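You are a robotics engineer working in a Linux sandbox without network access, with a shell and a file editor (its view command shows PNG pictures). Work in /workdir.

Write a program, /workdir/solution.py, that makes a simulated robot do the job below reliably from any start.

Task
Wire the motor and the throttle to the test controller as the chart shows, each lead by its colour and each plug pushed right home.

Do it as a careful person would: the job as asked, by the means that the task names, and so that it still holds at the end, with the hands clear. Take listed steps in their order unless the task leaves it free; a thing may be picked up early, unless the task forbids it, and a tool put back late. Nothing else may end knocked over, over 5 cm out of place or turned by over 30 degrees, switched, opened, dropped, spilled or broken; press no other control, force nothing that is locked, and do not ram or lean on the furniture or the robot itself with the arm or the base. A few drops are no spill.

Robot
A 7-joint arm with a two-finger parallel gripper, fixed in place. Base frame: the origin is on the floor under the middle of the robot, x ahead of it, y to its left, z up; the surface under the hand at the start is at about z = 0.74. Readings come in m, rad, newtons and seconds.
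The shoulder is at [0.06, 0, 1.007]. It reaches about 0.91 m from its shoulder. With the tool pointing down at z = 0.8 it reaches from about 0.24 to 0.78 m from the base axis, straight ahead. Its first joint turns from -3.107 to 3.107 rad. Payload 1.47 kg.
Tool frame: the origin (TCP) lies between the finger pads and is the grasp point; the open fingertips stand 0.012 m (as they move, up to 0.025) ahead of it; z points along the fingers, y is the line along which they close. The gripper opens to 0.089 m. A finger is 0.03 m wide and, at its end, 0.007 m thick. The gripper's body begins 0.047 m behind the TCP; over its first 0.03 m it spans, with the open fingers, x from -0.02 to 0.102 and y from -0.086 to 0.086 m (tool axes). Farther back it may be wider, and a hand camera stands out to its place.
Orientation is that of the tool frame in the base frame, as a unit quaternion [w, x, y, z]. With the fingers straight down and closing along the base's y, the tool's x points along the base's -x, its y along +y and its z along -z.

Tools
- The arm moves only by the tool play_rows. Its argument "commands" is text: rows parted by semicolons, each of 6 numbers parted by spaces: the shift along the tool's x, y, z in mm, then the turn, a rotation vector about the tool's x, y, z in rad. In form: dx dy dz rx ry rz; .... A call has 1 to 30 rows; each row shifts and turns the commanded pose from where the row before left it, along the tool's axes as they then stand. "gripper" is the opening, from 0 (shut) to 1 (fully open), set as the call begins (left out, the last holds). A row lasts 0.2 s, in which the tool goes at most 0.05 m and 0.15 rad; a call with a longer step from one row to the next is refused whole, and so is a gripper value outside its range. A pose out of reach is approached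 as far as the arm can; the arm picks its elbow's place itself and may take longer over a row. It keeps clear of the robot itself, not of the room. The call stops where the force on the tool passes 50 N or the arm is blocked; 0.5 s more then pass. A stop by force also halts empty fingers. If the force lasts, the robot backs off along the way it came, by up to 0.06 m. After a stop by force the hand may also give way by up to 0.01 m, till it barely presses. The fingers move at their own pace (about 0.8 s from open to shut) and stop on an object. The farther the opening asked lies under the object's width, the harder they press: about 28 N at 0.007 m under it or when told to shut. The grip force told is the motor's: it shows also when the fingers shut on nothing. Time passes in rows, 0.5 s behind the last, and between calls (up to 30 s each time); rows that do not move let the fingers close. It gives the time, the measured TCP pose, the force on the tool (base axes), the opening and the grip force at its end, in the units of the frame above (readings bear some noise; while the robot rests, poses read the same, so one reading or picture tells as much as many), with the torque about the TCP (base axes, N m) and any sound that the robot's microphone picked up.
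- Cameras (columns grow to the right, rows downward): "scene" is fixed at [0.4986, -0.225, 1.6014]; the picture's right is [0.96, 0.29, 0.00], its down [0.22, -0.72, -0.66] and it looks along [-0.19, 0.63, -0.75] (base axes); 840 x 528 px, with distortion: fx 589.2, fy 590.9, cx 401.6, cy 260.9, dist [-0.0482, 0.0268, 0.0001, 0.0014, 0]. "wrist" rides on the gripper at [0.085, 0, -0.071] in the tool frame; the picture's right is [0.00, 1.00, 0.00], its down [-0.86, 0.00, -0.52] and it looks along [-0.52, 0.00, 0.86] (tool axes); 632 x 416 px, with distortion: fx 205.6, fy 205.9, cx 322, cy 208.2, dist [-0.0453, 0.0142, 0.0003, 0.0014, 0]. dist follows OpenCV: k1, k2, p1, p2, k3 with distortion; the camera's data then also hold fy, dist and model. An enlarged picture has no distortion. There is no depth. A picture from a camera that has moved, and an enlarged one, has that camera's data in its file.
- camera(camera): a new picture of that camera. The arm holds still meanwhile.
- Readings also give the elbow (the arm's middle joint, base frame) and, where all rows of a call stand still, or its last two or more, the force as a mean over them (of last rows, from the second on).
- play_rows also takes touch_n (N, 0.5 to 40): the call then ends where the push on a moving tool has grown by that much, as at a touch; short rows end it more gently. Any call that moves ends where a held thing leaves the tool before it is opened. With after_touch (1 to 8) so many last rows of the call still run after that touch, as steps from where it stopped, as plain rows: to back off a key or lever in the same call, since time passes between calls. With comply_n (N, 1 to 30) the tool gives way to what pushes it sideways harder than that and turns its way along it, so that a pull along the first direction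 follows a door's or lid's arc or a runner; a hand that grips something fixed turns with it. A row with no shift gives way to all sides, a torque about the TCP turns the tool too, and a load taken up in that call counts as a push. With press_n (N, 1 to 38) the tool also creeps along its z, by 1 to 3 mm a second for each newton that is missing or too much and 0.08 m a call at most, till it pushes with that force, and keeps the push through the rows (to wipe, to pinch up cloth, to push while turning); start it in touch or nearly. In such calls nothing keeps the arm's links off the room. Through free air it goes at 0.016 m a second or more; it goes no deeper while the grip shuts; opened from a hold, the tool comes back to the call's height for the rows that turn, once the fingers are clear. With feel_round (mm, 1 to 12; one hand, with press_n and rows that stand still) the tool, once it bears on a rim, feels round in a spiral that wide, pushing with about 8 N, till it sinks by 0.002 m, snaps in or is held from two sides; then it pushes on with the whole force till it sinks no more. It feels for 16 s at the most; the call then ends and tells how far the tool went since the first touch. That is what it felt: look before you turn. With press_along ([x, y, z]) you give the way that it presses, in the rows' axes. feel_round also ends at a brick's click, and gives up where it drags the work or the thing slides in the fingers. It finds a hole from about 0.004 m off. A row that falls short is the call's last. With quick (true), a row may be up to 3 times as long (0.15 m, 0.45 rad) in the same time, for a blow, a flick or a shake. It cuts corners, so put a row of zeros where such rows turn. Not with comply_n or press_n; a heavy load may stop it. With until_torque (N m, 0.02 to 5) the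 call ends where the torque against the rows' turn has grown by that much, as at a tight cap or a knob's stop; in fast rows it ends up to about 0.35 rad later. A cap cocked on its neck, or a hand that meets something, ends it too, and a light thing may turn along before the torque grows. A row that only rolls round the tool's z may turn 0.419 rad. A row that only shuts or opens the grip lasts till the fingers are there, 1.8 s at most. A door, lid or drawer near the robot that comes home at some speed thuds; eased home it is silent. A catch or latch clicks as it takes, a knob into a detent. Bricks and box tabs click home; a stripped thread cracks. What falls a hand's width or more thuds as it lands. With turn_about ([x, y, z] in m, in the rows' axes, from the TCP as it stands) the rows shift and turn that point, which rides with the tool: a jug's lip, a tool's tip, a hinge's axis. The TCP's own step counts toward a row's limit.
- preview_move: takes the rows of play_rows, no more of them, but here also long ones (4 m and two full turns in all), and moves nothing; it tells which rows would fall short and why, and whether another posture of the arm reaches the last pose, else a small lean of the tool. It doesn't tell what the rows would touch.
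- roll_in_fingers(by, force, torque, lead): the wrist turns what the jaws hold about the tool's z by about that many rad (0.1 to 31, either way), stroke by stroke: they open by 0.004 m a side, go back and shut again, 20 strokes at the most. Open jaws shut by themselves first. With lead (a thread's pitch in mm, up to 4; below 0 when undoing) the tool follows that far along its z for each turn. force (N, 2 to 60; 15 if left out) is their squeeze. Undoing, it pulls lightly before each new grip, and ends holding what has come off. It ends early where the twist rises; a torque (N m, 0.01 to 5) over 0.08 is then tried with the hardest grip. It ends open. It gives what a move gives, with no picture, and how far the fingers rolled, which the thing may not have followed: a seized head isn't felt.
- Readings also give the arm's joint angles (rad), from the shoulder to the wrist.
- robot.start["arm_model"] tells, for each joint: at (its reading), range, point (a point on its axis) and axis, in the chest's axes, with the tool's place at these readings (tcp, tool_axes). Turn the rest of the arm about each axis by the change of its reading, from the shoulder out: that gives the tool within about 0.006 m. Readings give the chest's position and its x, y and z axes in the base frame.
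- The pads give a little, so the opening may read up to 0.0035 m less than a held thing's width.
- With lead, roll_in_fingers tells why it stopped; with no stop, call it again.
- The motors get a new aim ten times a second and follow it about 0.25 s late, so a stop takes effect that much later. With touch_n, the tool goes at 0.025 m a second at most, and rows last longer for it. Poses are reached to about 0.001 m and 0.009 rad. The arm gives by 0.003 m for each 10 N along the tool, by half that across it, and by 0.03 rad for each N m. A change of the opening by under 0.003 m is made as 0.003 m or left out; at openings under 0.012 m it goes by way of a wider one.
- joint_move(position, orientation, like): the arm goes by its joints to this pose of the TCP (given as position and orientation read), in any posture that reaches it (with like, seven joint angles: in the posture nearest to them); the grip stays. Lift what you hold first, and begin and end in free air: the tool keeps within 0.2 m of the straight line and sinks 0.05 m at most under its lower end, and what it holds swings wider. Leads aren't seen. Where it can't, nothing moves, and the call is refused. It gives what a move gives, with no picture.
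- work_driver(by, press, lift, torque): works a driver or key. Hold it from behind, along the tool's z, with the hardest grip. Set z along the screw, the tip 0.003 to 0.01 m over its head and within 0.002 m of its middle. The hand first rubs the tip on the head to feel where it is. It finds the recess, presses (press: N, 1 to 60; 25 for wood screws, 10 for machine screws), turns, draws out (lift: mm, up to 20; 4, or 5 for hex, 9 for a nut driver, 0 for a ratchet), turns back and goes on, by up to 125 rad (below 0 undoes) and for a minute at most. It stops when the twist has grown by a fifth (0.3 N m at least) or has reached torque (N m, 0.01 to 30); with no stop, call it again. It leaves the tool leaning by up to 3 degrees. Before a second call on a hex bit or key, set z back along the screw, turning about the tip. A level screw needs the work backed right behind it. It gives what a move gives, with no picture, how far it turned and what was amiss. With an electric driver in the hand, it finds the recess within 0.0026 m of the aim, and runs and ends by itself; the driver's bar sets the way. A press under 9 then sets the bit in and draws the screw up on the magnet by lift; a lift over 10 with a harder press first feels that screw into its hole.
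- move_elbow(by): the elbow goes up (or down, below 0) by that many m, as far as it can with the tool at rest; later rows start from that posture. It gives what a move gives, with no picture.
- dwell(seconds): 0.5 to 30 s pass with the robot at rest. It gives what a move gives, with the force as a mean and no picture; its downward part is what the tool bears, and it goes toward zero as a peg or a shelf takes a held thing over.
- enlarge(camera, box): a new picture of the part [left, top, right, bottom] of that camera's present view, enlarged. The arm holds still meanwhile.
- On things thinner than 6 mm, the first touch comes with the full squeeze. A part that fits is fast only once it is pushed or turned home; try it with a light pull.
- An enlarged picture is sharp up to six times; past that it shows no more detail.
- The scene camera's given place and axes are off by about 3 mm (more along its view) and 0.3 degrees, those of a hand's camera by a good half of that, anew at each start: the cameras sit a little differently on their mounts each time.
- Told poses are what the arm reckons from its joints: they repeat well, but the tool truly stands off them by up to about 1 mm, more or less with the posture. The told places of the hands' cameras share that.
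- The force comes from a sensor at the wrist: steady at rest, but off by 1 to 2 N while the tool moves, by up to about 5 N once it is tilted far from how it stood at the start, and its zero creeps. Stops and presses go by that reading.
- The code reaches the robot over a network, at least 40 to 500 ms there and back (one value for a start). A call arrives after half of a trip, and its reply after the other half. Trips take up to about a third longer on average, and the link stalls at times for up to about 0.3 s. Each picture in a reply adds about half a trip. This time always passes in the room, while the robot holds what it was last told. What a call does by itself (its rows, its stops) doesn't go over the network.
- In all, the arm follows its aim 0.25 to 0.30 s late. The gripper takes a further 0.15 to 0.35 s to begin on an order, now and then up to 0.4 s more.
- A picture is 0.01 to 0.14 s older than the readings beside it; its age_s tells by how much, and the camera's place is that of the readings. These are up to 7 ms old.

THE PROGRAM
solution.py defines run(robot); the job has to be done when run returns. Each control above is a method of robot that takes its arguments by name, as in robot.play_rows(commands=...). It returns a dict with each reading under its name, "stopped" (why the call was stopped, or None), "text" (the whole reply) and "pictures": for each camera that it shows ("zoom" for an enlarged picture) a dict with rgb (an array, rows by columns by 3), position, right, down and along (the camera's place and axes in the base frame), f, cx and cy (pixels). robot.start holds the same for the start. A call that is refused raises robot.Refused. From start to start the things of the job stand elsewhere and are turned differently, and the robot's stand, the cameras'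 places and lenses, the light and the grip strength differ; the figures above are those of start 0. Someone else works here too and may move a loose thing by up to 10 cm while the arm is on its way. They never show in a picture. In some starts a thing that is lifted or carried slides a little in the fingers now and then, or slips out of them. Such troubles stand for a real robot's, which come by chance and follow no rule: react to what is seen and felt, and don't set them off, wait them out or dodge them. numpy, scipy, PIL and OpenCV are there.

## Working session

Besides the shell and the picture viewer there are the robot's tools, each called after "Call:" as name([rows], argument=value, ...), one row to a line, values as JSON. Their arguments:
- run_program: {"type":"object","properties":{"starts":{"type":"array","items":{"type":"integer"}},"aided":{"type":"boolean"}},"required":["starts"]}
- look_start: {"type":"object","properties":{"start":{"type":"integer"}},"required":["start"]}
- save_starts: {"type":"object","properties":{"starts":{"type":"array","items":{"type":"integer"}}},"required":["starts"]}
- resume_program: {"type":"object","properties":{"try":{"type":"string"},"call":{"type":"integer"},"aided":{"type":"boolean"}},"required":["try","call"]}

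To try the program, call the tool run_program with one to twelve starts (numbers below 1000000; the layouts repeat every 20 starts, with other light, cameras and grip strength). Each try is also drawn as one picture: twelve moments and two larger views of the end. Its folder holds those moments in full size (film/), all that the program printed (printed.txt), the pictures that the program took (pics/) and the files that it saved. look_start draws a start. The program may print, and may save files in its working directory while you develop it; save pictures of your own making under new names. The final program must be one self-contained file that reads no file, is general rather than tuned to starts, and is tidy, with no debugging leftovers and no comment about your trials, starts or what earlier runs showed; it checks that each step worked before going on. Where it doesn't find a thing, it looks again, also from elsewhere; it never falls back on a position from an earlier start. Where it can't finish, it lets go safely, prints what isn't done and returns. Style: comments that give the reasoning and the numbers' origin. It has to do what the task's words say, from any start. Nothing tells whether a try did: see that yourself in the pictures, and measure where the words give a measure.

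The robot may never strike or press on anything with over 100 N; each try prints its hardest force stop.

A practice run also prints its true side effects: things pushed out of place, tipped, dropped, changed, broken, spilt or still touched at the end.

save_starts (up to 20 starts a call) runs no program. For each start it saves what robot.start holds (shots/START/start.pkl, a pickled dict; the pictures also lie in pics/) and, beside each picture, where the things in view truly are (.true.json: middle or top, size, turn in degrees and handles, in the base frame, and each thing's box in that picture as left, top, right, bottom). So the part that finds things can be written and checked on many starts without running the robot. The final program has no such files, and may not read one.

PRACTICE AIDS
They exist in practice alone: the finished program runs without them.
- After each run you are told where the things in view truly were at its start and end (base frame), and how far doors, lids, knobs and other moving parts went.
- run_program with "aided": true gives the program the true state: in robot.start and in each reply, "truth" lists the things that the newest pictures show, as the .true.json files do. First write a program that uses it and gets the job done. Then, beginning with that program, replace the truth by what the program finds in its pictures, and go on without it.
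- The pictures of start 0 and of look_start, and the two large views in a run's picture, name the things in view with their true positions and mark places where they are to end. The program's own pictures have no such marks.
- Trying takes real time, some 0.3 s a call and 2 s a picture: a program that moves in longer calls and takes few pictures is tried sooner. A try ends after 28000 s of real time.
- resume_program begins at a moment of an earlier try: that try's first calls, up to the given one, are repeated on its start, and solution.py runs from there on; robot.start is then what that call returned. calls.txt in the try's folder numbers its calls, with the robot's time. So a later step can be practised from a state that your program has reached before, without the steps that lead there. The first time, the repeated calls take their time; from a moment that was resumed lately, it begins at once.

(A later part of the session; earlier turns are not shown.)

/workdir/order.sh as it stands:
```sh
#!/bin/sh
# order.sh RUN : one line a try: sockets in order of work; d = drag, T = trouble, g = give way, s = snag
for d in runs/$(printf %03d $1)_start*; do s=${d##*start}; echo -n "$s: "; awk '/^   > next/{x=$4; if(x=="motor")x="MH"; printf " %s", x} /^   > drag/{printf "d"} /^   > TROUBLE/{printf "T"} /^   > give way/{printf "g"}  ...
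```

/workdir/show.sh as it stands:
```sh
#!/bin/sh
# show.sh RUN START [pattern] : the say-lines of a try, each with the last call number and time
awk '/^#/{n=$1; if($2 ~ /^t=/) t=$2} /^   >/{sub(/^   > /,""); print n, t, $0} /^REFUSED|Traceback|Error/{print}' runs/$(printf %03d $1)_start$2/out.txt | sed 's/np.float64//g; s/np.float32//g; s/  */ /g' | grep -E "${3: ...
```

```bash
cd /workdir && grep -n '^   >' runs/019_start212/out.txt | grep -v '  push' | cut -c1-230 | head -90
```

```text
1:   > rough row 5.941194384864086
7:   > camera [ 3.11 -1.61  0.99] [2.48647804e-05 4.09136788e-05]
29:   > row 9.822001780026163 [0.38435731 0.48099725 0.74025897] 45.006952394844596 [10, 7, 7] 10 9.35862822112401e-05
31:   > chart [[0.64, 0.85, 1.06], [0.63, 0.83, 1.04]]
32:   > chart [[0.63, 0.84, 1.05], [0.62, 0.83, 1.03]]
46:   > plan 0.77 {'U': [-0.16, -0.05], 'A': [-0.08, -0.05], 'V': [-0.28, -0.15], 'C': [-0.2, -0.15], 'W': [-0.02, -0.06], 'B': [0.05, -0.09], 'motor HALL': [0.18, -0.08], 'HALL': [0.25, -0.04], 'SPEED': [0.29, -0.13], 'OUT': [0.3
47:   > next blue B [ 0.049 -0.088  0.007] -27 None False 1.0
52:   > lying blue [ 0.0499 -0.0879  0.0081] [ -1.2  -0.3 -24.8] 1.0 0.89 1.0 None
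58:   > width 0.0149 crowded False height -0.0005
61:   > held [0.  0.1 0.2] [-0.1  0.3 -0. ] 0.7 1.0
62:   > own top 1.0
65:   > held [-0.4 -0.2  0.7] [ 0.1  0.  -0.1] 0.68 1.0
66:   > own top 1.0
95:   > pushed 15.6 29 snap left [ 1.1 -3.7  0. ] off line [0.1 0.8]
102:   > seated B [0.2 0.  0.4] 0.95 1.0
116:   > plan 0.53 {'U': [-0.16, -0.05], 'A': [-0.08, -0.04], 'V': [-0.28, -0.15], 'C': [-0.2, -0.15], 'W': [-0.03, -0.06], 'motor HALL': [0.18, -0.08], 'HALL': [0.25, -0.04], 'SPEED': [0.29, -0.13], 'OUT': [0.36, -0.09]}
117:   > next green C [-0.2   -0.153  0.007] -3 None False 1.0
122:   > lying green [-0.2007 -0.154   0.0071] [-0.3  0.3 -3.9] 1.0 0.9 1.0 None
127:   > width 0.0151 crowded False height 0.0003
130:   > held [-0.5  0.   0.7] [-0.1  0.2  0.1] 0.64 1.0
131:   > own top 1.0
135:   > held [ 0.4 -0.1 -0.1] [ 0.2 -0.2 -0.1] 0.72 1.0
136:   > own top 1.0
165:   > pushed 15.9 30 snap left [ 1.3 -4.5  0.1] off line [0.6 0.5]
172:   > seated C [ 0.2 -0.   0.4] 0.94 1.0
186:   > plan 0.47 {'U': [-0.16, -0.05], 'A': [-0.08, -0.04], 'V': [-0.26, -0.15], 'W': [-0.03, -0.06], 'motor HALL': [0.18, -0.08], 'HALL': [0.25, -0.04], 'SPEED': [0.29, -0.13], 'OUT': [0.36, -0.1]}
187:   > next yellow U [-0.162 -0.051  0.007] 6 None False 1.0
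192:   > lying yellow [-0.1625 -0.0513  0.0088] [-0.1 -0.3  9.1] 1.0 0.86 1.0 None
198:   > width 0.0151 crowded False height 0.0003
201:   > held [-0.5  0.2  1. ] [0.4 0.2 0.1] 0.71 1.0
202:   > own top 1.0
205:   > held [0.2 0.1 0. ] [ 0.   0.2 -0.1] 0.73 1.0
206:   > own top 1.0
237:   > pushed 15.7 28 snap left [-0.6 -5.4 -0.4] off line [-0.3  0.1]
244:   > seated U [-0.2 -0.   0. ] 0.89 1.0
258:   > plan 0.26 {'A': [-0.08, -0.04], 'V': [-0.25, -0.15], 'W': [-0.03, -0.06], 'motor HALL': [0.18, -0.08], 'HALL': [0.25, -0.04], 'SPEED': [0.29, -0.13], 'OUT': [0.36, -0.09]}
259:   > next blue W [-0.026 -0.058  0.007] -30 None False 1.0
264:   > lying blue [-0.0244 -0.0584  0.0085] [ -0.3   0.9 -27.5] 1.0 0.88 1.0 None
270:   > width 0.0149 crowded False height 0.0004
273:   > held [0.2 0.2 0.9] [0.1 0.4 0.2] 0.71 1.0
274:   > own top 1.0
277:   > held [-0.4 -0.1 -0.2] [-0.1  0.2 -0.2] 0.68 1.0
278:   > own top 1.0
309:   > pushed 15.4 28 snap left [ 0.2 -4.3  0.5] off line [-0.1  1. ]
316:   > seated W [ 0.1 -0.1  0.5] 0.91 1.0
330:   > plan 0.24 {'A': [-0.12, -0.02], 'V': [-0.25, -0.15], 'motor HALL': [0.18, -0.08], 'HALL': [0.25, -0.04], 'SPEED': [0.29, -0.13], 'OUT': [0.36, -0.09]}
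331:   > next green V [-0.252 -0.148  0.007] 78 None False 1.0
336:   > lying green [-0.2527 -0.1508  0.0095] [-1.5  3.2 80.3] 1.0 0.9 1.0 None
342:   > width 0.0151 crowded False height 0.0002
345:   > held [-0.   0.5  1.7] [0.  3.8 0.3] 0.68 1.0
346:   > own top 1.0
349:   > held [ 0.8 -0.4  0.3] [-0.1 -0.   0.2] 0.7 1.0
350:   > own top 1.0
379:   > pushed 14.6 28 snap left [ 0.4 -4.3  0.2] off line [-0.   1.1]
386:   > seated V [0.2 0.1 0.3] 0.96 1.0
400:   > plan 0.2 {'A': [-0.12, -0.02], 'motor HALL': [0.18, -0.08], 'HALL': [0.25, -0.04], 'SPEED': [0.29, -0.13], 'OUT': [0.36, -0.1]}
401:   > next yellow A [-0.123 -0.016  0.007] 114 None False 0.88
402:   > TROUBLE neither the yellow plug nor its cord can be taken
416:   > plan 0.2 {'A': [-0.12, -0.02], 'motor HALL': [0.18, -0.08], 'HALL': [0.25, -0.04], 'SPEED': [0.29, -0.13], 'OUT': [0.36, -0.1]}
417:   > next yellow A [-0.123 -0.016  0.007] 111 None False 0.88
418:   > TROUBLE neither the yellow plug nor its cord can be taken
432:   > plan 0.2 {'A': [-0.12, -0.02], 'motor HALL': [0.18, -0.08], 'HALL': [0.25, -0.04], 'SPEED': [0.29, -0.13], 'OUT': [0.36, -0.09]}
433:   > next yellow A [-0.123 -0.016  0.007] -57 None False 0.86
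434:   > TROUBLE neither the yellow plug nor its cord can be taken
448:   > plan 0.2 {'A': [-0.12, -0.02], 'motor HALL': [0.18, -0.08], 'HALL': [0.25, -0.04], 'SPEED': [0.29, -0.13], 'OUT': [0.36, -0.1]}
449:   > next yellow A [-0.123 -0.016  0.007] 111 None False 0.9
450:   > TROUBLE neither the yellow plug nor its cord can be taken
464:   > plan 1.38 {'A': [-0.12, -0.02], 'motor HALL': [0.18, -0.08], 'HALL': [0.25, -0.04], 'SPEED': [0.29, -0.13], 'OUT': [0.36, -0.1]}
465:   > next white motor HALL [ 0.178 -0.079  0.007] 27 None False 1.0
470:   > lying white [ 0.1769 -0.0801  0.0079] [-0.3 -0.1 27.2] 1.0 0.82 1.0 None
476:   > width 0.0151 crowded False height -0.0002
479:   > held [0.4 0.2 0.7] [ 0.   0.4 -0.1] 0.75 1.0
480:   > own top 1.0
485:   > held [ 0.3 -0.4 -0.3] [ 0.1 -0.2  0.2] 0.7 1.0
486:   > own top 1.0
517:   > pushed 18.2 28 snap left [ 1.1 -4.3 -0.3] off line [0.2 0.6]
524:   > seated motor HALL [0.3 0.3 0.6] 0.92 1.0
561:   > plan 0.11 {'HALL': [0.2, -0.08], 'SPEED': [0.29, -0.13], 'OUT': [0.36, -0.1]}
562:   > next white HALL [ 0.197 -0.081  0.007] -54 None False 1.0
567:   > lying white [ 0.1991 -0.0798  0.008 ] [  0.1   0.7 -51. ] 1.0 0.93 1.0 None
571:   > width 0.0149 crowded False height 0.0005
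574:   > held [-0.1  0.7  0.2] [-0.2  0.5 -0.2] 0.64 1.0
575:   > own top 1.0
578:   > held [-0.4 -0.5 -0. ] [ 0.2  1.5 -0. ] 0.66 1.0
579:   > own top 1.0
610:   > pushed 18.5 26 snap left [ 0.1 -5.3 -1.1] off line [-0.2  0.2]
617:   > seated HALL [-0.1 -0.   0.4] 0.93 1.0
654:   > plan 0.09 {'SPEED': [0.29, -0.13], 'OUT': [0.36, -0.1]}
655:   > next red SPEED [ 0.289 -0.134  0.007] 24 None False 1.0
660:   > lying red [ 0.2882 -0.135   0.0074] [ 0.3  0.4 29.1] 1.0 0.85 1.0 None
```

View /workdir/runs/019_start212/film.png

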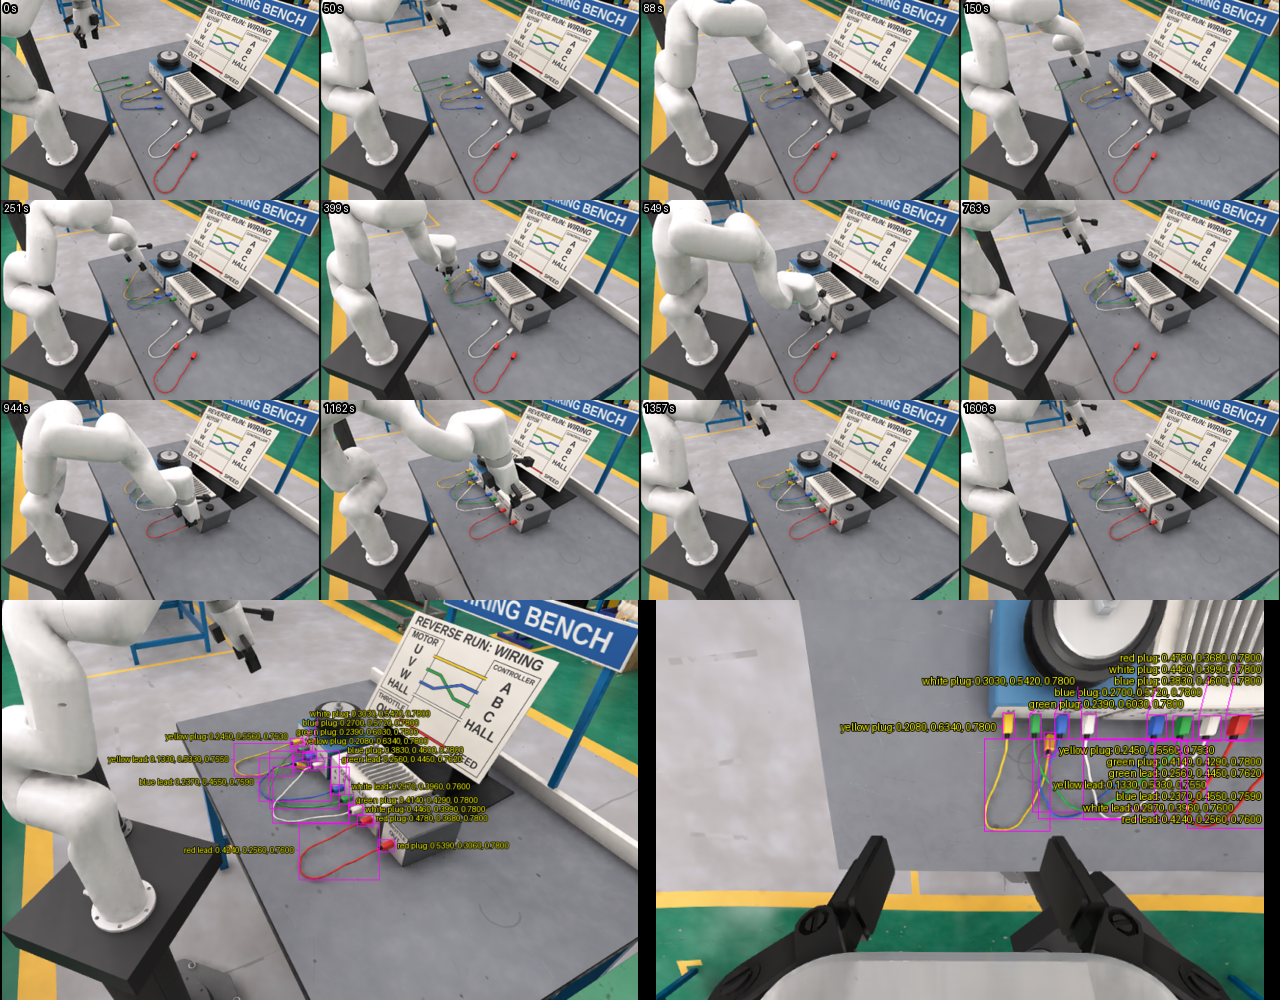

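```bash
cd /workdir && ./order.sh 19; cat pic.py; ./show.sh 19 212 'plan|next|TROUBLE' 170 | sed -n '1,14p;30,60p'; grep -n 'enlarge\|camera' runs/019_start212/out.txt | cut -c1-60 | sed -n '25,60p' | awk '{printf "%s ", $1}'
```

```text
200:  U W A B MH HALL SPEED OUT C VT Vd Vd V
202:  U B A W HALL MH Cd Cd C Vd Vd Vd V SPEED OUT
204:  U A MH Wd W B HALL C V SPEED OUT
205:  A U W B MH HALL C V SPEED OUT
209:  U A B W MH HALL Cd SPEED OUT C V
210:  U W A B MH HALL C V SPEED OUT
211:  B Cd Cd C U W V A MH HALLg SPEEDL SPEED OUT
212:  B C U W V AT AT AT AT MH HALL SPEED OUT Ad Ad AT AT AT AT AT AT AT AT AT AT AT AT AT AT AT AT AT AT AT AT AT AT AT AT AT AT AT AT AT AT
214:  U W A B MH HALL C V SPEED OUT
215:  U W A B MH HALL CdT Cd Cd C V SPEED OUT
216:  A Wd W B CPT VggggggggTg U Vd C Vd Vd Vd Vd Vd Vd Vd VdT Vd Vd VdT Vdsg Vd Vd Vd VT MH HALL SPEED OUT VT VT Vd Vd VT VT VT VT VT VT VT VT VT VT VT VT
218:  B C U A W MH HALL V SPEED OUT
# pic.py RUN START COLS SCALE call... : the first picture at or after each call number, in tmp/m.png
import sys; from dev import *
run,start,cols,scale=int(sys.argv[1]),int(sys.argv[2]),int(sys.argv[3]),float(sys.argv[4])
L=[e for e in load(run,start) if isinstance(e[2],dict)]; ims=[]
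for c in sys.argv[5:]:
    c=int(c)
    while not L[c][2].get('pictures'): c+=1
    p=list(L[c][2]['pictures'].values())[0]; im=np.array(p['rgb'])[...,::-1]
    im=cv2.resize(im,(int(632*scale),int(416*scale)),interpolation=cv2.INTER_AREA)
    cv2.putText(im,'#%d'%c,(4,16),0,.55,(0,255,255),2); ims.append(im)
while len(ims)%cols: ims.append(ims[0]*0)
cv2.imwrite('tmp/m.png',np.vstack([np.hstack(ims[i:i+cols]) for i in range(0,len(ims),cols)]))
#40 t=51.2 plan 0.77 {'U': [-0.16, -0.05], 'A': [-0.08, -0.05], 'V': [-0.28, -0.15], 'C': [-0.2, -0.15], 'W': [-0.02, -0.06], 'B': [0.05, -0.09], 'motor HALL': [0.18, -0.
#40 t=51.2 next blue B [ 0.049 -0.088 0.007] -27 None False 1.0
#87 t=132.9 plan 0.53 {'U': [-0.16, -0.05], 'A': [-0.08, -0.04], 'V': [-0.28, -0.15], 'C': [-0.2, -0.15], 'W': [-0.03, -0.06], 'motor HALL': [0.18, -0.08], 'HALL': [0.25,
#87 t=132.9 next green C [-0.2 -0.153 0.007] -3 None False 1.0
#134 t=223.6 plan 0.47 {'U': [-0.16, -0.05], 'A': [-0.08, -0.04], 'V': [-0.26, -0.15], 'W': [-0.03, -0.06], 'motor HALL': [0.18, -0.08], 'HALL': [0.25, -0.04], 'SPEED': [
#134 t=223.6 next yellow U [-0.162 -0.051 0.007] 6 None False 1.0
#182 t=306.4 plan 0.26 {'A': [-0.08, -0.04], 'V': [-0.25, -0.15], 'W': [-0.03, -0.06], 'motor HALL': [0.18, -0.08], 'HALL': [0.25, -0.04], 'SPEED': [0.29, -0.13], 'OUT': 
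#182 t=306.4 next blue W [-0.026 -0.058 0.007] -30 None False 1.0
#230 t=391.8 plan 0.24 {'A': [-0.12, -0.02], 'V': [-0.25, -0.15], 'motor HALL': [0.18, -0.08], 'HALL': [0.25, -0.04], 'SPEED': [0.29, -0.13], 'OUT': [0.36, -0.09]}
#230 t=391.8 next green V [-0.252 -0.148 0.007] 78 None False 1.0
#277 t=477.1 plan 0.2 {'A': [-0.12, -0.02], 'motor HALL': [0.18, -0.08], 'HALL': [0.25, -0.04], 'SPEED': [0.29, -0.13], 'OUT': [0.36, -0.1]}
#277 t=477.1 next yellow A [-0.123 -0.016 0.007] 114 None False 0.88
#277 t=477.1 TROUBLE neither the yellow plug nor its cord can be taken
#290 t=491.9 plan 0.2 {'A': [-0.12, -0.02], 'motor HALL': [0.18, -0.08], 'HALL': [0.25, -0.04], 'SPEED': [0.29, -0.13], 'OUT': [0.36, -0.1]}
#542 t=910.8 next red OUT [ 0.355 -0.09 0.007] -36 None False 1.0
#615 t=1030.7 plan 0.31 {'A': [-0.12, -0.01]}
#615 t=1030.7 next yellow A [-0.116 -0.014 0.007] -33 None False 0.56
#666 t=1109.9 plan 0.31 {'A': [-0.13, -0.01]}
#666 t=1109.9 next yellow A [-0.135 -0.011 0.007] 9 None False 0.55
#692 t=1164.1 plan 0.31 {'A': [-0.15, -0.04]}
#692 t=1164.1 next yellow A [-0.151 -0.042 0.007] -165 None False 0.89
#692 t=1164.1 TROUBLE neither the yellow plug nor its cord can be taken
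#705 t=1179.6 plan 0.61 {'A': [-0.15, -0.04]}
#705 t=1179.6 next yellow A [-0.152 -0.042 0.007] -162 None False 0.88
#705 t=1179.6 TROUBLE neither the yellow plug nor its cord can be taken
#718 t=1193.7 plan 0.91 {'A': [-0.15, -0.04]}
#718 t=1193.7 next yellow A [-0.152 -0.042 0.007] -162 None False 0.88
#718 t=1193.7 TROUBLE neither the yellow plug nor its cord can be taken
#731 t=1207.9 plan 1.21 {'A': [-0.15, -0.04]}
#731 t=1207.9 next yellow A [-0.151 -0.044 0.007] -171 None False 0.9
#731 t=1207.9 TROUBLE neither the yellow plug nor its cord can be taken
#744 t=1222.0 plan 1.51 {'A': [-0.15, -0.04]}
#744 t=1222.0 next yellow A [-0.151 -0.042 0.007] -165 None False 0.89
#744 t=1222.0 TROUBLE neither the yellow plug nor its cord can be taken
#757 t=1237.3 plan 1.81 {'A': [-0.15, -0.04]}
#757 t=1237.3 next yellow A [-0.152 -0.042 0.007] -165 None False 0.88
#757 t=1237.3 TROUBLE neither the yellow plug nor its cord can be taken
#770 t=1253.4 plan 2.11 {'A': [-0.15, -0.04]}
#770 t=1253.4 next yellow A [-0.151 -0.042 0.007] -165 None False 0.89
#770 t=1253.4 TROUBLE neither the yellow plug nor its cord can be taken
#783 t=1267.6 plan 2.41 {'A': [-0.15, -0.04]}
#783 t=1267.6 next yellow A [-0.152 -0.042 0.007] -162 None False 0.9
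#783 t=1267.6 TROUBLE neither the yellow plug nor its cord can be taken
#796 t=1282.1 plan 2.71 {'A': [-0.15, -0.04]}
#796 t=1282.1 next yellow A [-0.152 -0.042 0.007] -162 None False 0.88
181:#130 185:#134 191:#138 200:#145 204:#147 243:#169 249:#174 253:#178 257:#182 263:#186 272:#193 276:#195 315:#217 321:#222 325:#226 329:#230 335:#234 344:#241 348:#243 385:#264 391:#269 395:#273 399:#277 407:#282 411:#286 415:#290 423:#295 427:#299 431:#303 439:#308 443:#312 447:#316 455:#321 459:#325 463:#329 469:#333 
```

```bash
cd /workdir && python3 pic.py 19 212 2 1.0 178 222 226 273 && cp tmp/m.png tmp/m1.png && python3 pic.py 19 212 2 1.0 607 611 684 688 && cp tmp/m.png tmp/m2.png; cat src/f_sight.py
```

```text
COLOURS = ("yellow", "green", "blue", "white", "red")
# Where leads can lie, in the row's frame: s from, to, n from, to.
FIELD = (-0.55, 0.57, -0.30, 0.20)


def paint(mask, view, points):
    """Fill the picture of a convex solid, given by its corners. What lies beside or behind the lens is cut off."""
    lines = np.vstack([np.linspace(a, b, 12) for a, b in itertools.combinations(points, 2)])
    q = (lines - view.at) @ view.axes
    lines = lines[np.hypot(q[:, 0], q[:, 1]) < 2.4 * q[:, 2]]
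    if len(lines) > 2:
        cv2.fillConvexPoly(mask, cv2.convexHull(np.rint(view.pixels(lines)).astype(np.int32)), 1)


class Sight:
    """A wrist picture of the bench, sorted into the leads' colours."""

    def __init__(self, view, row, arm, seated):
        self.view, self.level = view, row.base([0, 0, BODY[2]])
        hidden = np.zeros(view.rgb.shape[:2], np.uint8)
        for s0, s1, n0, n1, top in BLOCKS[:2]:
            paint(hidden, view, row.base(corners((s0 - 0.002, s1 + 0.002), (n0 - 0.002, n1), (0, top + 0.002))))
        ring = np.array([heading(a) for a in np.arange(12) * np.pi / 6])
        for s, n, radius, top in DRUMS:
            paint(hidden, view, row.base(np.vstack([ring * (radius + 0.004) + [s, n, h] for h in (0.1, top)])))
        for name in seated:
            paint(hidden, view, row.base(corners((-0.01, 0.01), (-0.039, 0), (-0.009, 0.009)) + [SOCKETS[name], 0, SOCKET_H]))
        for part in finger_parts(arm.width) + PALM_PARTS[:1]:
            paint(hidden, view, arm.at + part @ arm.axes.T)
        hidden = cv2.dilate(hidden, np.ones((3, 3), np.uint8)) > 0
        u, v = np.meshgrid(np.arange(0, view.size[0], 4), np.arange(0, view.size[1], 4))
        s, n, _ = row.local(view.on_plane(np.c_[u.ravel(), v.ravel()], row.origin)).T
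        field = ((s > FIELD[0]) & (s < FIELD[1]) & (n > FIELD[2]) & (n < FIELD[3])).reshape(u.shape)
        hidden |= cv2.resize(field.astype(np.uint8), tuple(view.size), interpolation=cv2.INTER_NEAREST) == 0
        self.shown = (~hidden).astype(np.float32)
        self.grey = np.median(view.rgb[~hidden] if not hidden.all() else view.rgb.reshape(-1, 3), 0).astype(np.float32)
        ratio = cv2.GaussianBlur(view.rgb.astype(np.float32), (0, 0), 0.6) / self.grey
        self.own = {name: share * self.shown for name, share in colour_maps(ratio, 0.3, 0.7).items()}
        # White and black are judged against the bench nearby (the median over 0.07 m), which has shadows.
        level = np.where(hidden, 1.0, ratio.mean(2))
        size = int(np.clip(0.07 * view.f[0] / (view.at[2] - BENCH_Z) / 8, 3, 100)) * 2 + 1
        near = cv2.medianBlur(np.clip(level[::4, ::4] * 100, 0, 255).astype(np.uint8), size)
        near = cv2.resize(near, tuple(view.size)).astype(np.float32) / 100 + 1e-3
        self.own["white"] = ramp(ratio.min(2) / near, 1.12, 1.40) * self.shown
        self.dark = ramp(ratio.max(2) / near, 0.75, 0.5) * self.shown

    def others(self, colour):
        return np.max([share for name, share in self.own.items() if name != colour], 0)

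    def read(self, image, points):
        return np.nan_to_num(self.view.sample(points, image))

    def plugs(self, colour):
        """The plugs of one colour that lie on the bench, best first."""
        view, own, rest = self.view, self.own[colour], self.others(colour)
        scale = view.f[0] / (view.at[2] - BENCH_Z)
        # A cord is too thin to fill a blur of 4 mm; a plug's body isn't.
        bulk = cv2.GaussianBlur(own, (0, 0), 0.004 * scale)
        window = np.ones((int(0.02 * scale) | 1,) * 2, np.uint8)
        v, u = np.nonzero((bulk > 0.55) & (bulk == cv2.dilate(bulk, window)))
        if not len(u):
            return []
        order = np.argsort(-bulk[v, u])[:12]
        body = np.minimum(own + 0.7 * rest, 1)
        found = [self.match(colour, middle, own, body)
                 for middle in view.on_plane(np.c_[u, v][order], self.level)]
        kept = []
        for plug in sorted(found, key=lambda plug: -plug.support):
            if plug.support > 0.55 and not any(plug.overlaps(other) for other in kept):
                plug.under = self.cover(plug)
                kept.append(plug)
        return kept

    def cover(self, plug):
        """The colour of a cord that lies across the plug's top, or None."""
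        top = plug.points(corners(np.linspace(-0.014, 0.014, 15), np.linspace(-0.006, 0.006, 7), (BODY[2],)))
        shares = {name: self.read(share, top).mean() for name, share in self.own.items() if name != plug.colour}
        return max(shares, key=shares.get) if max(shares.values()) > 0.05 else None

    def match(self, colour, middle, own, body):
        """The best pose near a point: own colour on the body, none beside it or ahead, and a black boot behind."""
        inside = corners(np.linspace(-0.012, 0.012, 7), (-0.0055, -0.004, 0, 0.004, 0.0055), (-0.002, 0.004))
        boot = corners((-0.0185, -0.0205), (-0.0015, 0, 0.0015), (0.002,))
        best = Plug.lying(colour, middle, 0.0)
        for yaws, reach, step in ((np.arange(0, 360, 12), 0.012, 0.002), (np.arange(-9, 10, 3), 0.002, 0.0007)):
            places = best.at + lattice(([1, 0, 0], reach, step), ([0, 1, 0], reach, step))
            scores = []
            for yaw in best.yaw + rad(yaws):
                axes = turn(UP * yaw)
                # Seen aslant, the body's top and foot spread its outline by this much.
                sight = (middle - self.view.at) @ axes
                spread = BODY[:2] + 0.005 * abs(sight[:2] / sight[2]) + 0.003
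                nose = spread[0] + (PIN[colour] if colour == "white" else 0)
                outside = np.vstack([corners(np.linspace(-0.012, 0.012, 7), (-spread[1], spread[1]), (0,)),
                                     corners((-spread[0], nose), (-0.006, -0.005, 0.005, 0.006), (0,))])
                on, off, black = (self.read(image, places[:, None] + local @ axes.T).mean(1)
                                  for image, local in ((body, inside), (own, outside), (self.dark, boot)))
                score = 0.75 * on - 0.6 * off + 0.25 * black
                scores.append((score.max(), yaw, places[score.argmax()]))
            score, yaw, place = max(scores, key=lambda item: item[0])
            best = Plug.lying(colour, place, yaw)
        # A plug that is partly hidden may be matched askew, so a whole view of it is to rank higher.
        whole = self.read(self.shown, best.points(corners((-0.024, -0.012, 0, 0.012, 0.02), (-0.007, 0.007), (0,))))
        best.support = float(score * (0.7 + 0.3 * whole.mean()))
        return best


class Survey:
    """What several sights show together: the loose plugs, and a map of each colour on the bench."""

    CELL = 0.0015

    def __init__(self, row):
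        self.row = row
        s, n = np.meshgrid(np.arange(*FIELD[:2], self.CELL), np.arange(*FIELD[2:], self.CELL))
        self.cells = row.base(np.stack([s, n, np.full(s.shape, 0.003)], -1))
        self.steepness = np.zeros(s.shape)
        self.maps = {colour: np.zeros(s.shape, np.float32) for colour in COLOURS}
        self.plugs = {colour: [] for colour in COLOURS}
        self.gaps = {}

    def add(self, sight, colours):
        # Each cell is taken from the sight that looks down on it most steeply, where height shifts things least.
        rays = sight.view.at - self.cells
        steepness = rays[..., 2] / np.linalg.norm(rays, axis=-1) * (sight.read(sight.shown, self.cells) > 0.99)
        better = steepness > self.steepness
        self.steepness[better] = steepness[better]
        for colour in COLOURS:
            self.maps[colour][better] = sight.read(sight.own[colour], self.cells)[better]
        for colour in colours:
            plugs, self.plugs[colour] = self.plugs[colour] + sight.plugs(colour), []
            for plug in sorted(plugs, key=lambda plug: -plug.support):
                if not any(plug.overlaps(other) for other in self.plugs[colour]):
                    self.plugs[colour].append(plug)
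        self.gaps = {}

    def read(self, image, points):
        return np.nan_to_num(sample(image, (self.row.local(points)[..., :2] - FIELD[::2]) / self.CELL))

    def others(self, colour):
        return np.max([share for name, share in self.maps.items() if name != colour], 0)

    def gap(self, points, colours):
        """The least distance from these points to a lead of one of the colours."""
        for colour in set(colours) - set(self.gaps):
            self.gaps[colour] = (ndimage.distance_transform_edt(self.maps[colour] < 0.4) * self.CELL).astype(np.float32)
        return min((self.read(self.gaps[colour], points).min() for colour in colours), default=np.inf)

    def cord(self, plug, length, leeway=0.003):
        """Points 6 mm apart along a plug's cord from its boot on; the search carries on under other cords."""
        own = cv2.GaussianBlur(self.maps[plug.colour], (0, 0), 1.0)
        worth = np.minimum(own + 0.3 * self.others(plug.colour), 1)
        paths = plug.points([[-BODY[0] - BOOT, y, 0] for y in np.arange(-leeway, leeway + 0.001, 0.003)])[:, None]
        paths[..., 2] = self.row.origin[2] + 0.002
        yaws, scores = np.full(len(paths), plug.yaw + np.pi), np.zeros(len(paths))
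        bends = rad([-24, -12, -4, 4, 12, 24])
        for _ in range(int(length / 0.006)):
            yaws = (yaws[:, None] + bends).ravel()
            paths = np.repeat(paths, len(bends), 0)
            ahead = paths[:, -1] + 0.006 * np.c_[np.cos(yaws), np.sin(yaws), np.zeros(len(yaws))]
            scores = (scores[:, None] - bends ** 2).ravel() + self.read(worth, ahead)
            keep = np.argsort(-scores)[:150]
            paths, yaws, scores = np.concatenate([paths, ahead[:, None]], 1)[keep], yaws[keep], scores[keep]
        on_cord = np.r_[True, self.read(worth, paths[0, 1:]) > 0.2]
        lost = np.nonzero(np.convolve(~on_cord, np.ones(4), "valid") == 4)[0]
        path = paths[0, :lost[0]] if len(lost) else paths[0]
        return path[:1 + np.nonzero(np.r_[True, self.read(own, path)[1:] > 0.2])[0][-1]]

    def finger_room(self, colour, point, yaw):
        """The share of the fingers' footprint at a point of a cord that is free of everything but that cord."""
        local = corners(np.arange(-0.018, 0.019, 0.003), np.arange(-0.0195, 0.02, 0.0015), (0,))
        points = point + local @ turn(UP * yaw).T
        taken = self.read(self.others(colour), points) + self.read(self.maps[colour], points) * (abs(local[:, 1]) > 0.008)
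        return np.mean(taken < 0.4)
```

View /workdir/tmp/m1.png

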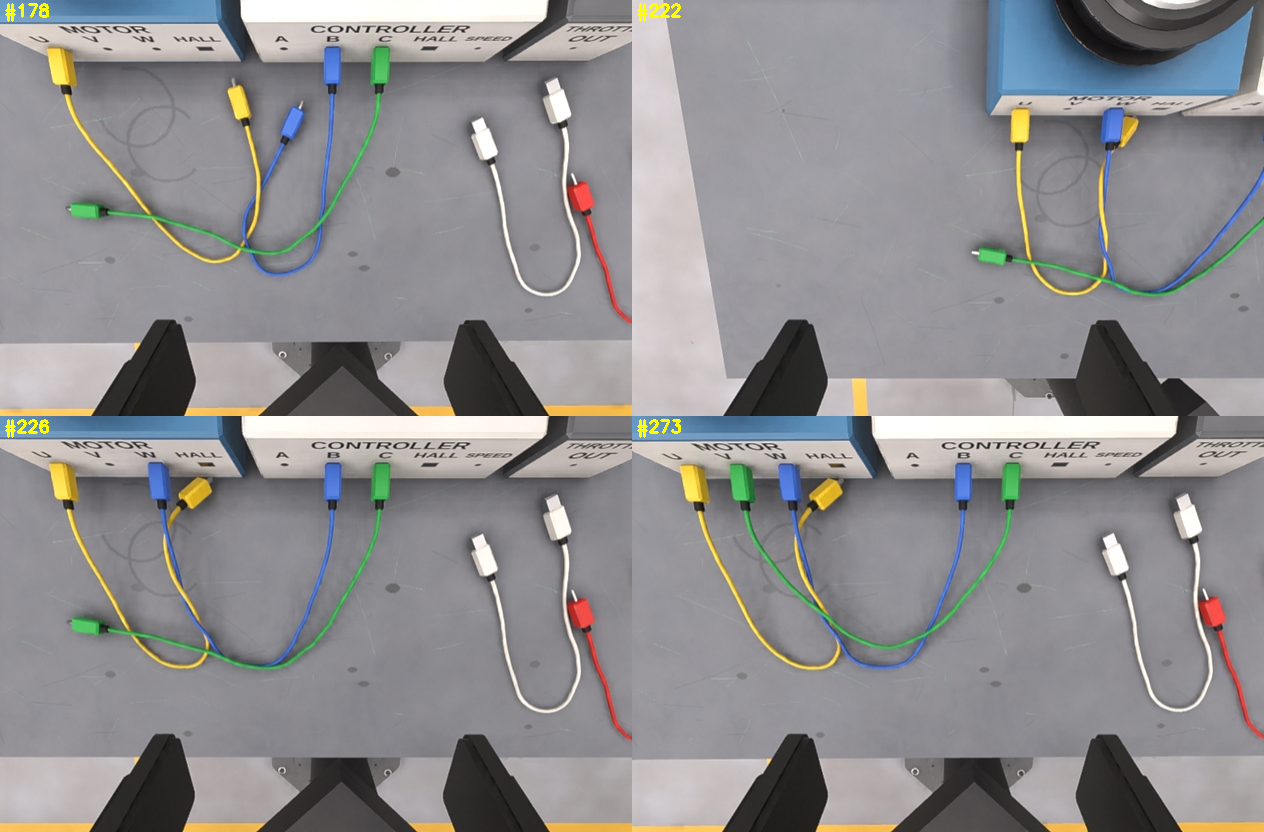

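View /workdir/tmp/m2.png

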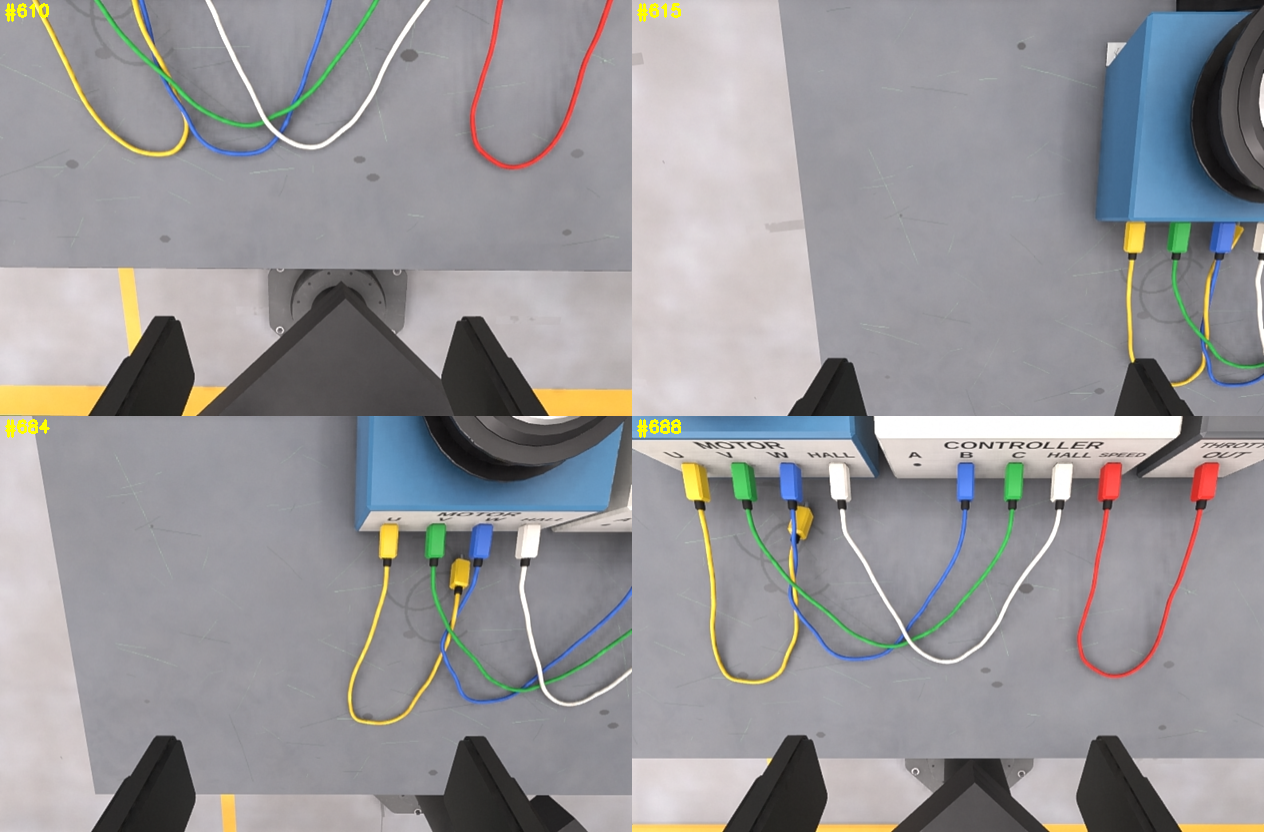

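```bash
cd /workdir && ./show.sh 19 212 'drag|cord width' 170; ./show.sh 19 216 '.' 190 | grep -v ' push ' | sed -n '3,200p' | grep -vE 'own top 1.0|plan ' | head -120
```

```text
#619 t=1037.8 drag yellow [-0.144 -0.08 0.002] [-0.056 -0.171 0. ] 0.99 -0.0035 0.906
#626 t=1048.6 cord width 0.0043 0.0008
#670 t=1118.8 drag yellow [-0.154 -0.198 0.002] [-0.171 0.056 0. ] 0.95 0.0005 1.0
#675 t=1127.0 cord width 0.0032 0.0011
#26 t=39.8 row 9.816467110467931 [0.41906308 0.44540495 0.74036086] 45.14149989321878 [10, 7, 7] 10 6.927483801296776e-05
#27 t=39.8 chart [[0.7, 0.93, 1.16], [0.7, 0.93, 1.15]]
#27 t=39.8 chart [[0.69, 0.93, 1.15], [0.69, 0.92, 1.14]]
#40 t=64.7 next yellow A [-0.117 -0.096 0.007] 3 None False 1.0
#44 t=72.0 lying yellow [-0.1182 -0.0959 0.009 ] [ 0.6 -0.5 5.5] 1.0 0.82 1.0 None
#49 t=82.5 width 0.0152 crowded False height 0.0007
#51 t=85.8 held [-0.3 0.3 0.1] [-0.2 0.4 -0.1] 0.71 1.0
#53 t=94.5 held [ 0.2 -0.1 0.4] [-0. 0. 0.1] 0.67 1.0
#69 t=118.4 pushed 16.8 30 snap left [-0.4 -4.7 0.5] off line [0.3 0.4]
#75 t=134.3 seated A [0.2 0. 0.4] 0.92 1.0
#88 t=162.2 next blue W [ 0.019 -0.045 0.007] -18 None False 1.0
#92 t=172.8 drag blue [ 0.003 -0.096 0.002] [-0.01 -0.039 0. ] 0.96 0.0 1.0
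#99 t=185.4 cord width 0.0033 0.0004
#116 t=222.4 next blue W [ 0.008 -0.082 0.007] -18 None False 1.0
#120 t=231.1 lying blue [ 0.0062 -0.0824 0.009 ] [ -0.5 1.6 -15.3] 1.0 0.86 1.0 None
#123 t=238.9 width 0.0152 crowded False height 0.0005
#125 t=242.3 held [0.5 0.1 1.1] [-0.3 0.1 -0.4] 0.7 1.0
#127 t=253.4 held [-0.2 0.2 0. ] [-0.2 0.4 0. ] 0.7 1.0
#142 t=276.2 pushed 16.1 27 snap left [ 0.8 -4.1 1. ] off line [-0.1 0.4]
#148 t=291.3 seated W [ 0.4 -0.2 0.3] 0.92 1.0
#161 t=320.2 next blue B [ 0.093 -0.067 0.007] -39 None False 1.0
#165 t=328.2 lying blue [ 0.0942 -0.0669 0.0084] [ -1. 0.2 -38.5] 1.0 0.87 1.0 None
#170 t=338.9 width 0.0152 crowded False height -0.0002
#172 t=342.3 held [-0.2 -0.4 0.4] [-0.2 0. 0.2] 0.7 1.0
#174 t=350.3 held [0.1 0.7 0. ] [-0.1 -0.1 -0. ] 0.69 1.0
#190 t=374.2 pushed 16.3 28 snap left [-0.1 -5.1 0.1] off line [-0. 0.4]
#196 t=390.1 seated B [0.5 0. 0.4] 0.87 1.0
#209 t=419.1 next green C [-0.314 -0.006 0.007] -9 None False 1.0
#213 t=426.0 lying green [-0.314 -0.0068 0.0065] [-1.4 2.5 -7.5] 1.0 0.82 1.0 None
#218 t=436.4 width 0.0149 crowded False height 0.0004
#220 t=439.8 held [0.4 0.2 0. ] [0. 0.5 0. ] 0.75 1.0
#224 t=476.0 held [0.3 0.2 0.3] [-0. -0. 0.1] 0.72 1.0
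#254 t=525.6 seated C [-6.2 0.8 0.5] 0.81 1.0
#283 t=571.7 seated C [-5.1 0.5 -0. ] 0.42 1.0
#283 t=571.7 TROUBLE the green plug isn't home in C
#296 t=598.5 next green V [-0.258 -0.086 0.007] 60 None False 1.0
#300 t=606.9 lying green [-0.2613 -0.0876 0.0083] [-1.1 0.2 60.5] 1.0 0.87 1.0 None
#303 t=614.9 width 0.0149 crowded False height -0.0004
#305 t=618.3 held [0.1 1.2 0.6] [-0.4 -0. 0. ] 0.71 1.0
#307 t=626.7 held [-0.6 -0.8 0.3] [0.1 0.4 0.2] 0.71 1.0
#322 t=650.0 pushed 15.6 26 snap left [-0.6 -3. -1. ] off line [-0.6 0.8]
#324 t=652.8 give way [ 1.3 0.8 -1.2] 0.064
#326 t=656.5 give way [ 0.9 0.8 -1.1] 0.09
#328 t=659.2 give way [ 1. 0.8 -1.3] 0.09
#330 t=662.0 give way [ 1. 0.7 -1.5] 0.09
#332 t=664.8 give way [ 0.9 0.6 -1.4] 0.09
#334 t=667.5 give way [ 1. 0.6 -1.5] 0.09
#336 t=670.3 give way [ 1. 0.6 -1.4] 0.09
#338 t=673.0 give way [ 1. 0.6 -1.5] 0.09
#340 t=675.9 TROUBLE a cord has caught on the hand
#340 t=675.9 give way [ 1. 0.5 -1.5] 0.09
#354 t=704.8 next yellow U [-0.196 -0.1 0.007] 42 None False 1.0
#358 t=714.1 lying yellow [-0.1986 -0.1011 0.0091] [ 0.3 0.1 39.9] 1.0 0.88 1.0 None
#361 t=721.7 width 0.0152 crowded False height 0.0008
#363 t=725.2 held [0.2 1. 0.3] [0. 0.4 0. ] 0.69 1.0
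#365 t=732.2 held [-0.4 -0.7 0.2] [-0.1 0. -0.1] 0.71 1.0
#381 t=756.2 pushed 16.2 29 snap left [-1.5 -4.5 0.8] off line [0.1 0.3]
#387 t=771.7 seated U [ 0.3 -0.1 0.6] 0.92 1.0
#400 t=799.7 next green V [ 0.045 -0.02 0.007] 21 None False 0.9
#404 t=811.1 drag green [ 0.029 -0.084 0.002] [ 0.016 -0.099 0. ] 0.95 0.001 0.969
#409 t=821.5 cord width 0.0023 0.0002
#449 t=901.8 next green C [ 0.065 -0.122 0.007] -30 None False 1.0
#453 t=909.7 lying green [ 0.0664 -0.1223 0.0075] [ -3.6 3.2 -26.8] 1.0 0.81 1.0 None
#457 t=918.9 width 0.0149 crowded False height -0.0004
#459 t=922.2 held [ 0.6 -0.3 -0.2] [-0.1 0.7 -0. ] 0.75 1.0
#459 t=922.2 own top 0.99
#461 t=929.9 held [-0. 0.4 0.5] [-0.1 -0.1 -0.1] 0.75 1.0
#476 t=952.5 pushed 15.6 27 snap left [ 0.8 -4.4 -0.6] off line [0.1 0.4]
#482 t=968.4 seated C [ 0.5 -0.1 0.3] 0.93 1.0
#495 t=994.2 next green V [-0.177 -0.012 0.007] 0 None False 0.71
#499 t=1002.9 drag green [-0.17 -0.076 0.002] [ 0.024 -0.066 0. ] 0.72 -0.012 0.997
#506 t=1015.7 cord width 0.0023 -0.0
#523 t=1049.8 next green V [-0.177 -0.013 0.007] 0 None False 0.73
#527 t=1059.0 drag green [-0.162 -0.088 0.002] [ 0.096 -0.028 0. ] 0.43 -0.012 0.957
#532 t=1068.8 cord width 0.0023 0.0002
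#549 t=1102.7 next green V [-0.176 -0.013 0.007] -6 None False 0.71
#553 t=1111.5 drag green [-0.155 -0.098 0.002] [ 0.095 -0.031 0. ] 0.6 -0.012 0.917
#558 t=1121.8 cord width 0.0023 0.0001
#575 t=1157.7 next green V [-0.176 -0.013 0.007] 3 None False 0.72
#579 t=1166.1 drag green [-0.118 -0.157 0.002] [ 0.137 -0.029 0. ] 0.89 0.0005 0.889
#586 t=1179.1 cord width 0.0033 0.0033
#603 t=1215.0 next green V [-0.175 -0.013 0.007] 6 None False 0.72
#607 t=1223.4 drag green [-0.127 -0.138 0.002] [ 0.093 -0.036 0. ] 0.96 0.002 0.972
#614 t=1236.4 cord width 0.0033 0.0009
#631 t=1273.8 next green V [-0.176 -0.013 0.007] 9 None False 0.73
#635 t=1283.6 drag green [-0.146 -0.121 0.002] [ 0.099 -0.016 0. ] 0.93 0.003 0.883
#642 t=1296.2 cord width 0.0026 0.0036
#659 t=1332.6 next green V [-0.175 -0.013 0.007] 0 None False 0.73
#663 t=1340.5 drag green [-0.102 -0.163 0.002] [ 0.099 -0.012 0. ] 0.95 0.0 0.803
#670 t=1353.2 cord width 0.0033 0.0074
#687 t=1390.1 next green V [-0.175 -0.014 0.007] -3 None False 0.74
#691 t=1399.5 drag green [-0.158 -0.076 0.002] [-0.025 -0.065 0. ] 0.0 -0.012 0.994
#691 t=1399.5 TROUBLE the green cord isn't where it was seen
#704 t=1425.7 next green V [-0.175 -0.014 0.007] 3 None False 0.76
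#708 t=1435.2 drag green [-0.142 -0.107 0.002] [-0.017 -0.068 0. ] 0.47 -0.012 0.883
#715 t=1447.8 cord width 0.0026 0.0052
#733 t=1488.4 next green V [-0.175 -0.014 0.007] 3 None False 0.76
#737 t=1496.4 drag green [-0.138 -0.131 0.002] [ 0.095 -0.033 0. ] 0.64 0.0 0.926
#743 t=1507.5 cord width 0.0033 0.0057
#761 t=1545.9 next green V [-0.176 -0.014 0.007] 0 None False 0.76
#765 t=1555.3 drag green [-0.149 -0.085 0.002] [-0.026 -0.065 0. ] 0.0 -0.012 0.969
#765 t=1555.3 TROUBLE the green cord isn't where it was seen
#778 t=1583.0 next green V [-0.176 -0.014 0.007] 3 None False 0.75
#782 t=1590.8 drag green [-0.044 -0.168 0.002] [0.1 0.007 0. ] 0.95 -0.0015 0.96
#789 t=1603.1 cord width 0.0026 0.0019
#794 t=1616.5 snag on rising [ 2.1 1. -1.5] 0.119
#794 t=1616.5 give way [ 2.1 1. -1.5] 0.119
#808 t=1645.5 next green V [-0.176 -0.014 0.007] 6 None False 0.73
#812 t=1653.2 drag green [-0.114 -0.143 0.002] [ 0.091 -0.042 0. ] 0.93 0.0015 0.886
#819 t=1665.8 cord width 0.0026 0.0034
#836 t=1702.3 next green V [-0.175 -0.014 0.007] 3 None False 0.76
#840 t=1710.2 drag green [-0.126 -0.124 0.002] [ 0.091 -0.041 0. ] 0.97 0.002 0.883
#845 t=1720.0 cord width 0.0033 0.0035
#862 t=1756.9 next green V [-0.175 -0.014 0.007] 3 None False 0.77
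#866 t=1764.7 drag green [-0.103 -0.152 0.002] [ 0.094 -0.034 0. ] 0.94 -0.0005 0.852
#873 t=1777.2 cord width 0.0033 0.0044
#890 t=1813.8 next green V [-0.176 -0.014 0.007] 0 None False 0.77
#890 t=1813.8 TROUBLE neither the green plug nor its cord can be taken
#903 t=1833.8 next white motor HALL [ 0.176 -0.069 0.007] 18 None False 1.0
#907 t=1841.8 lying white [ 0.173 -0.0701 0.0089] [-0.1 0.2 20.9] 1.0 0.88 1.0 None
```

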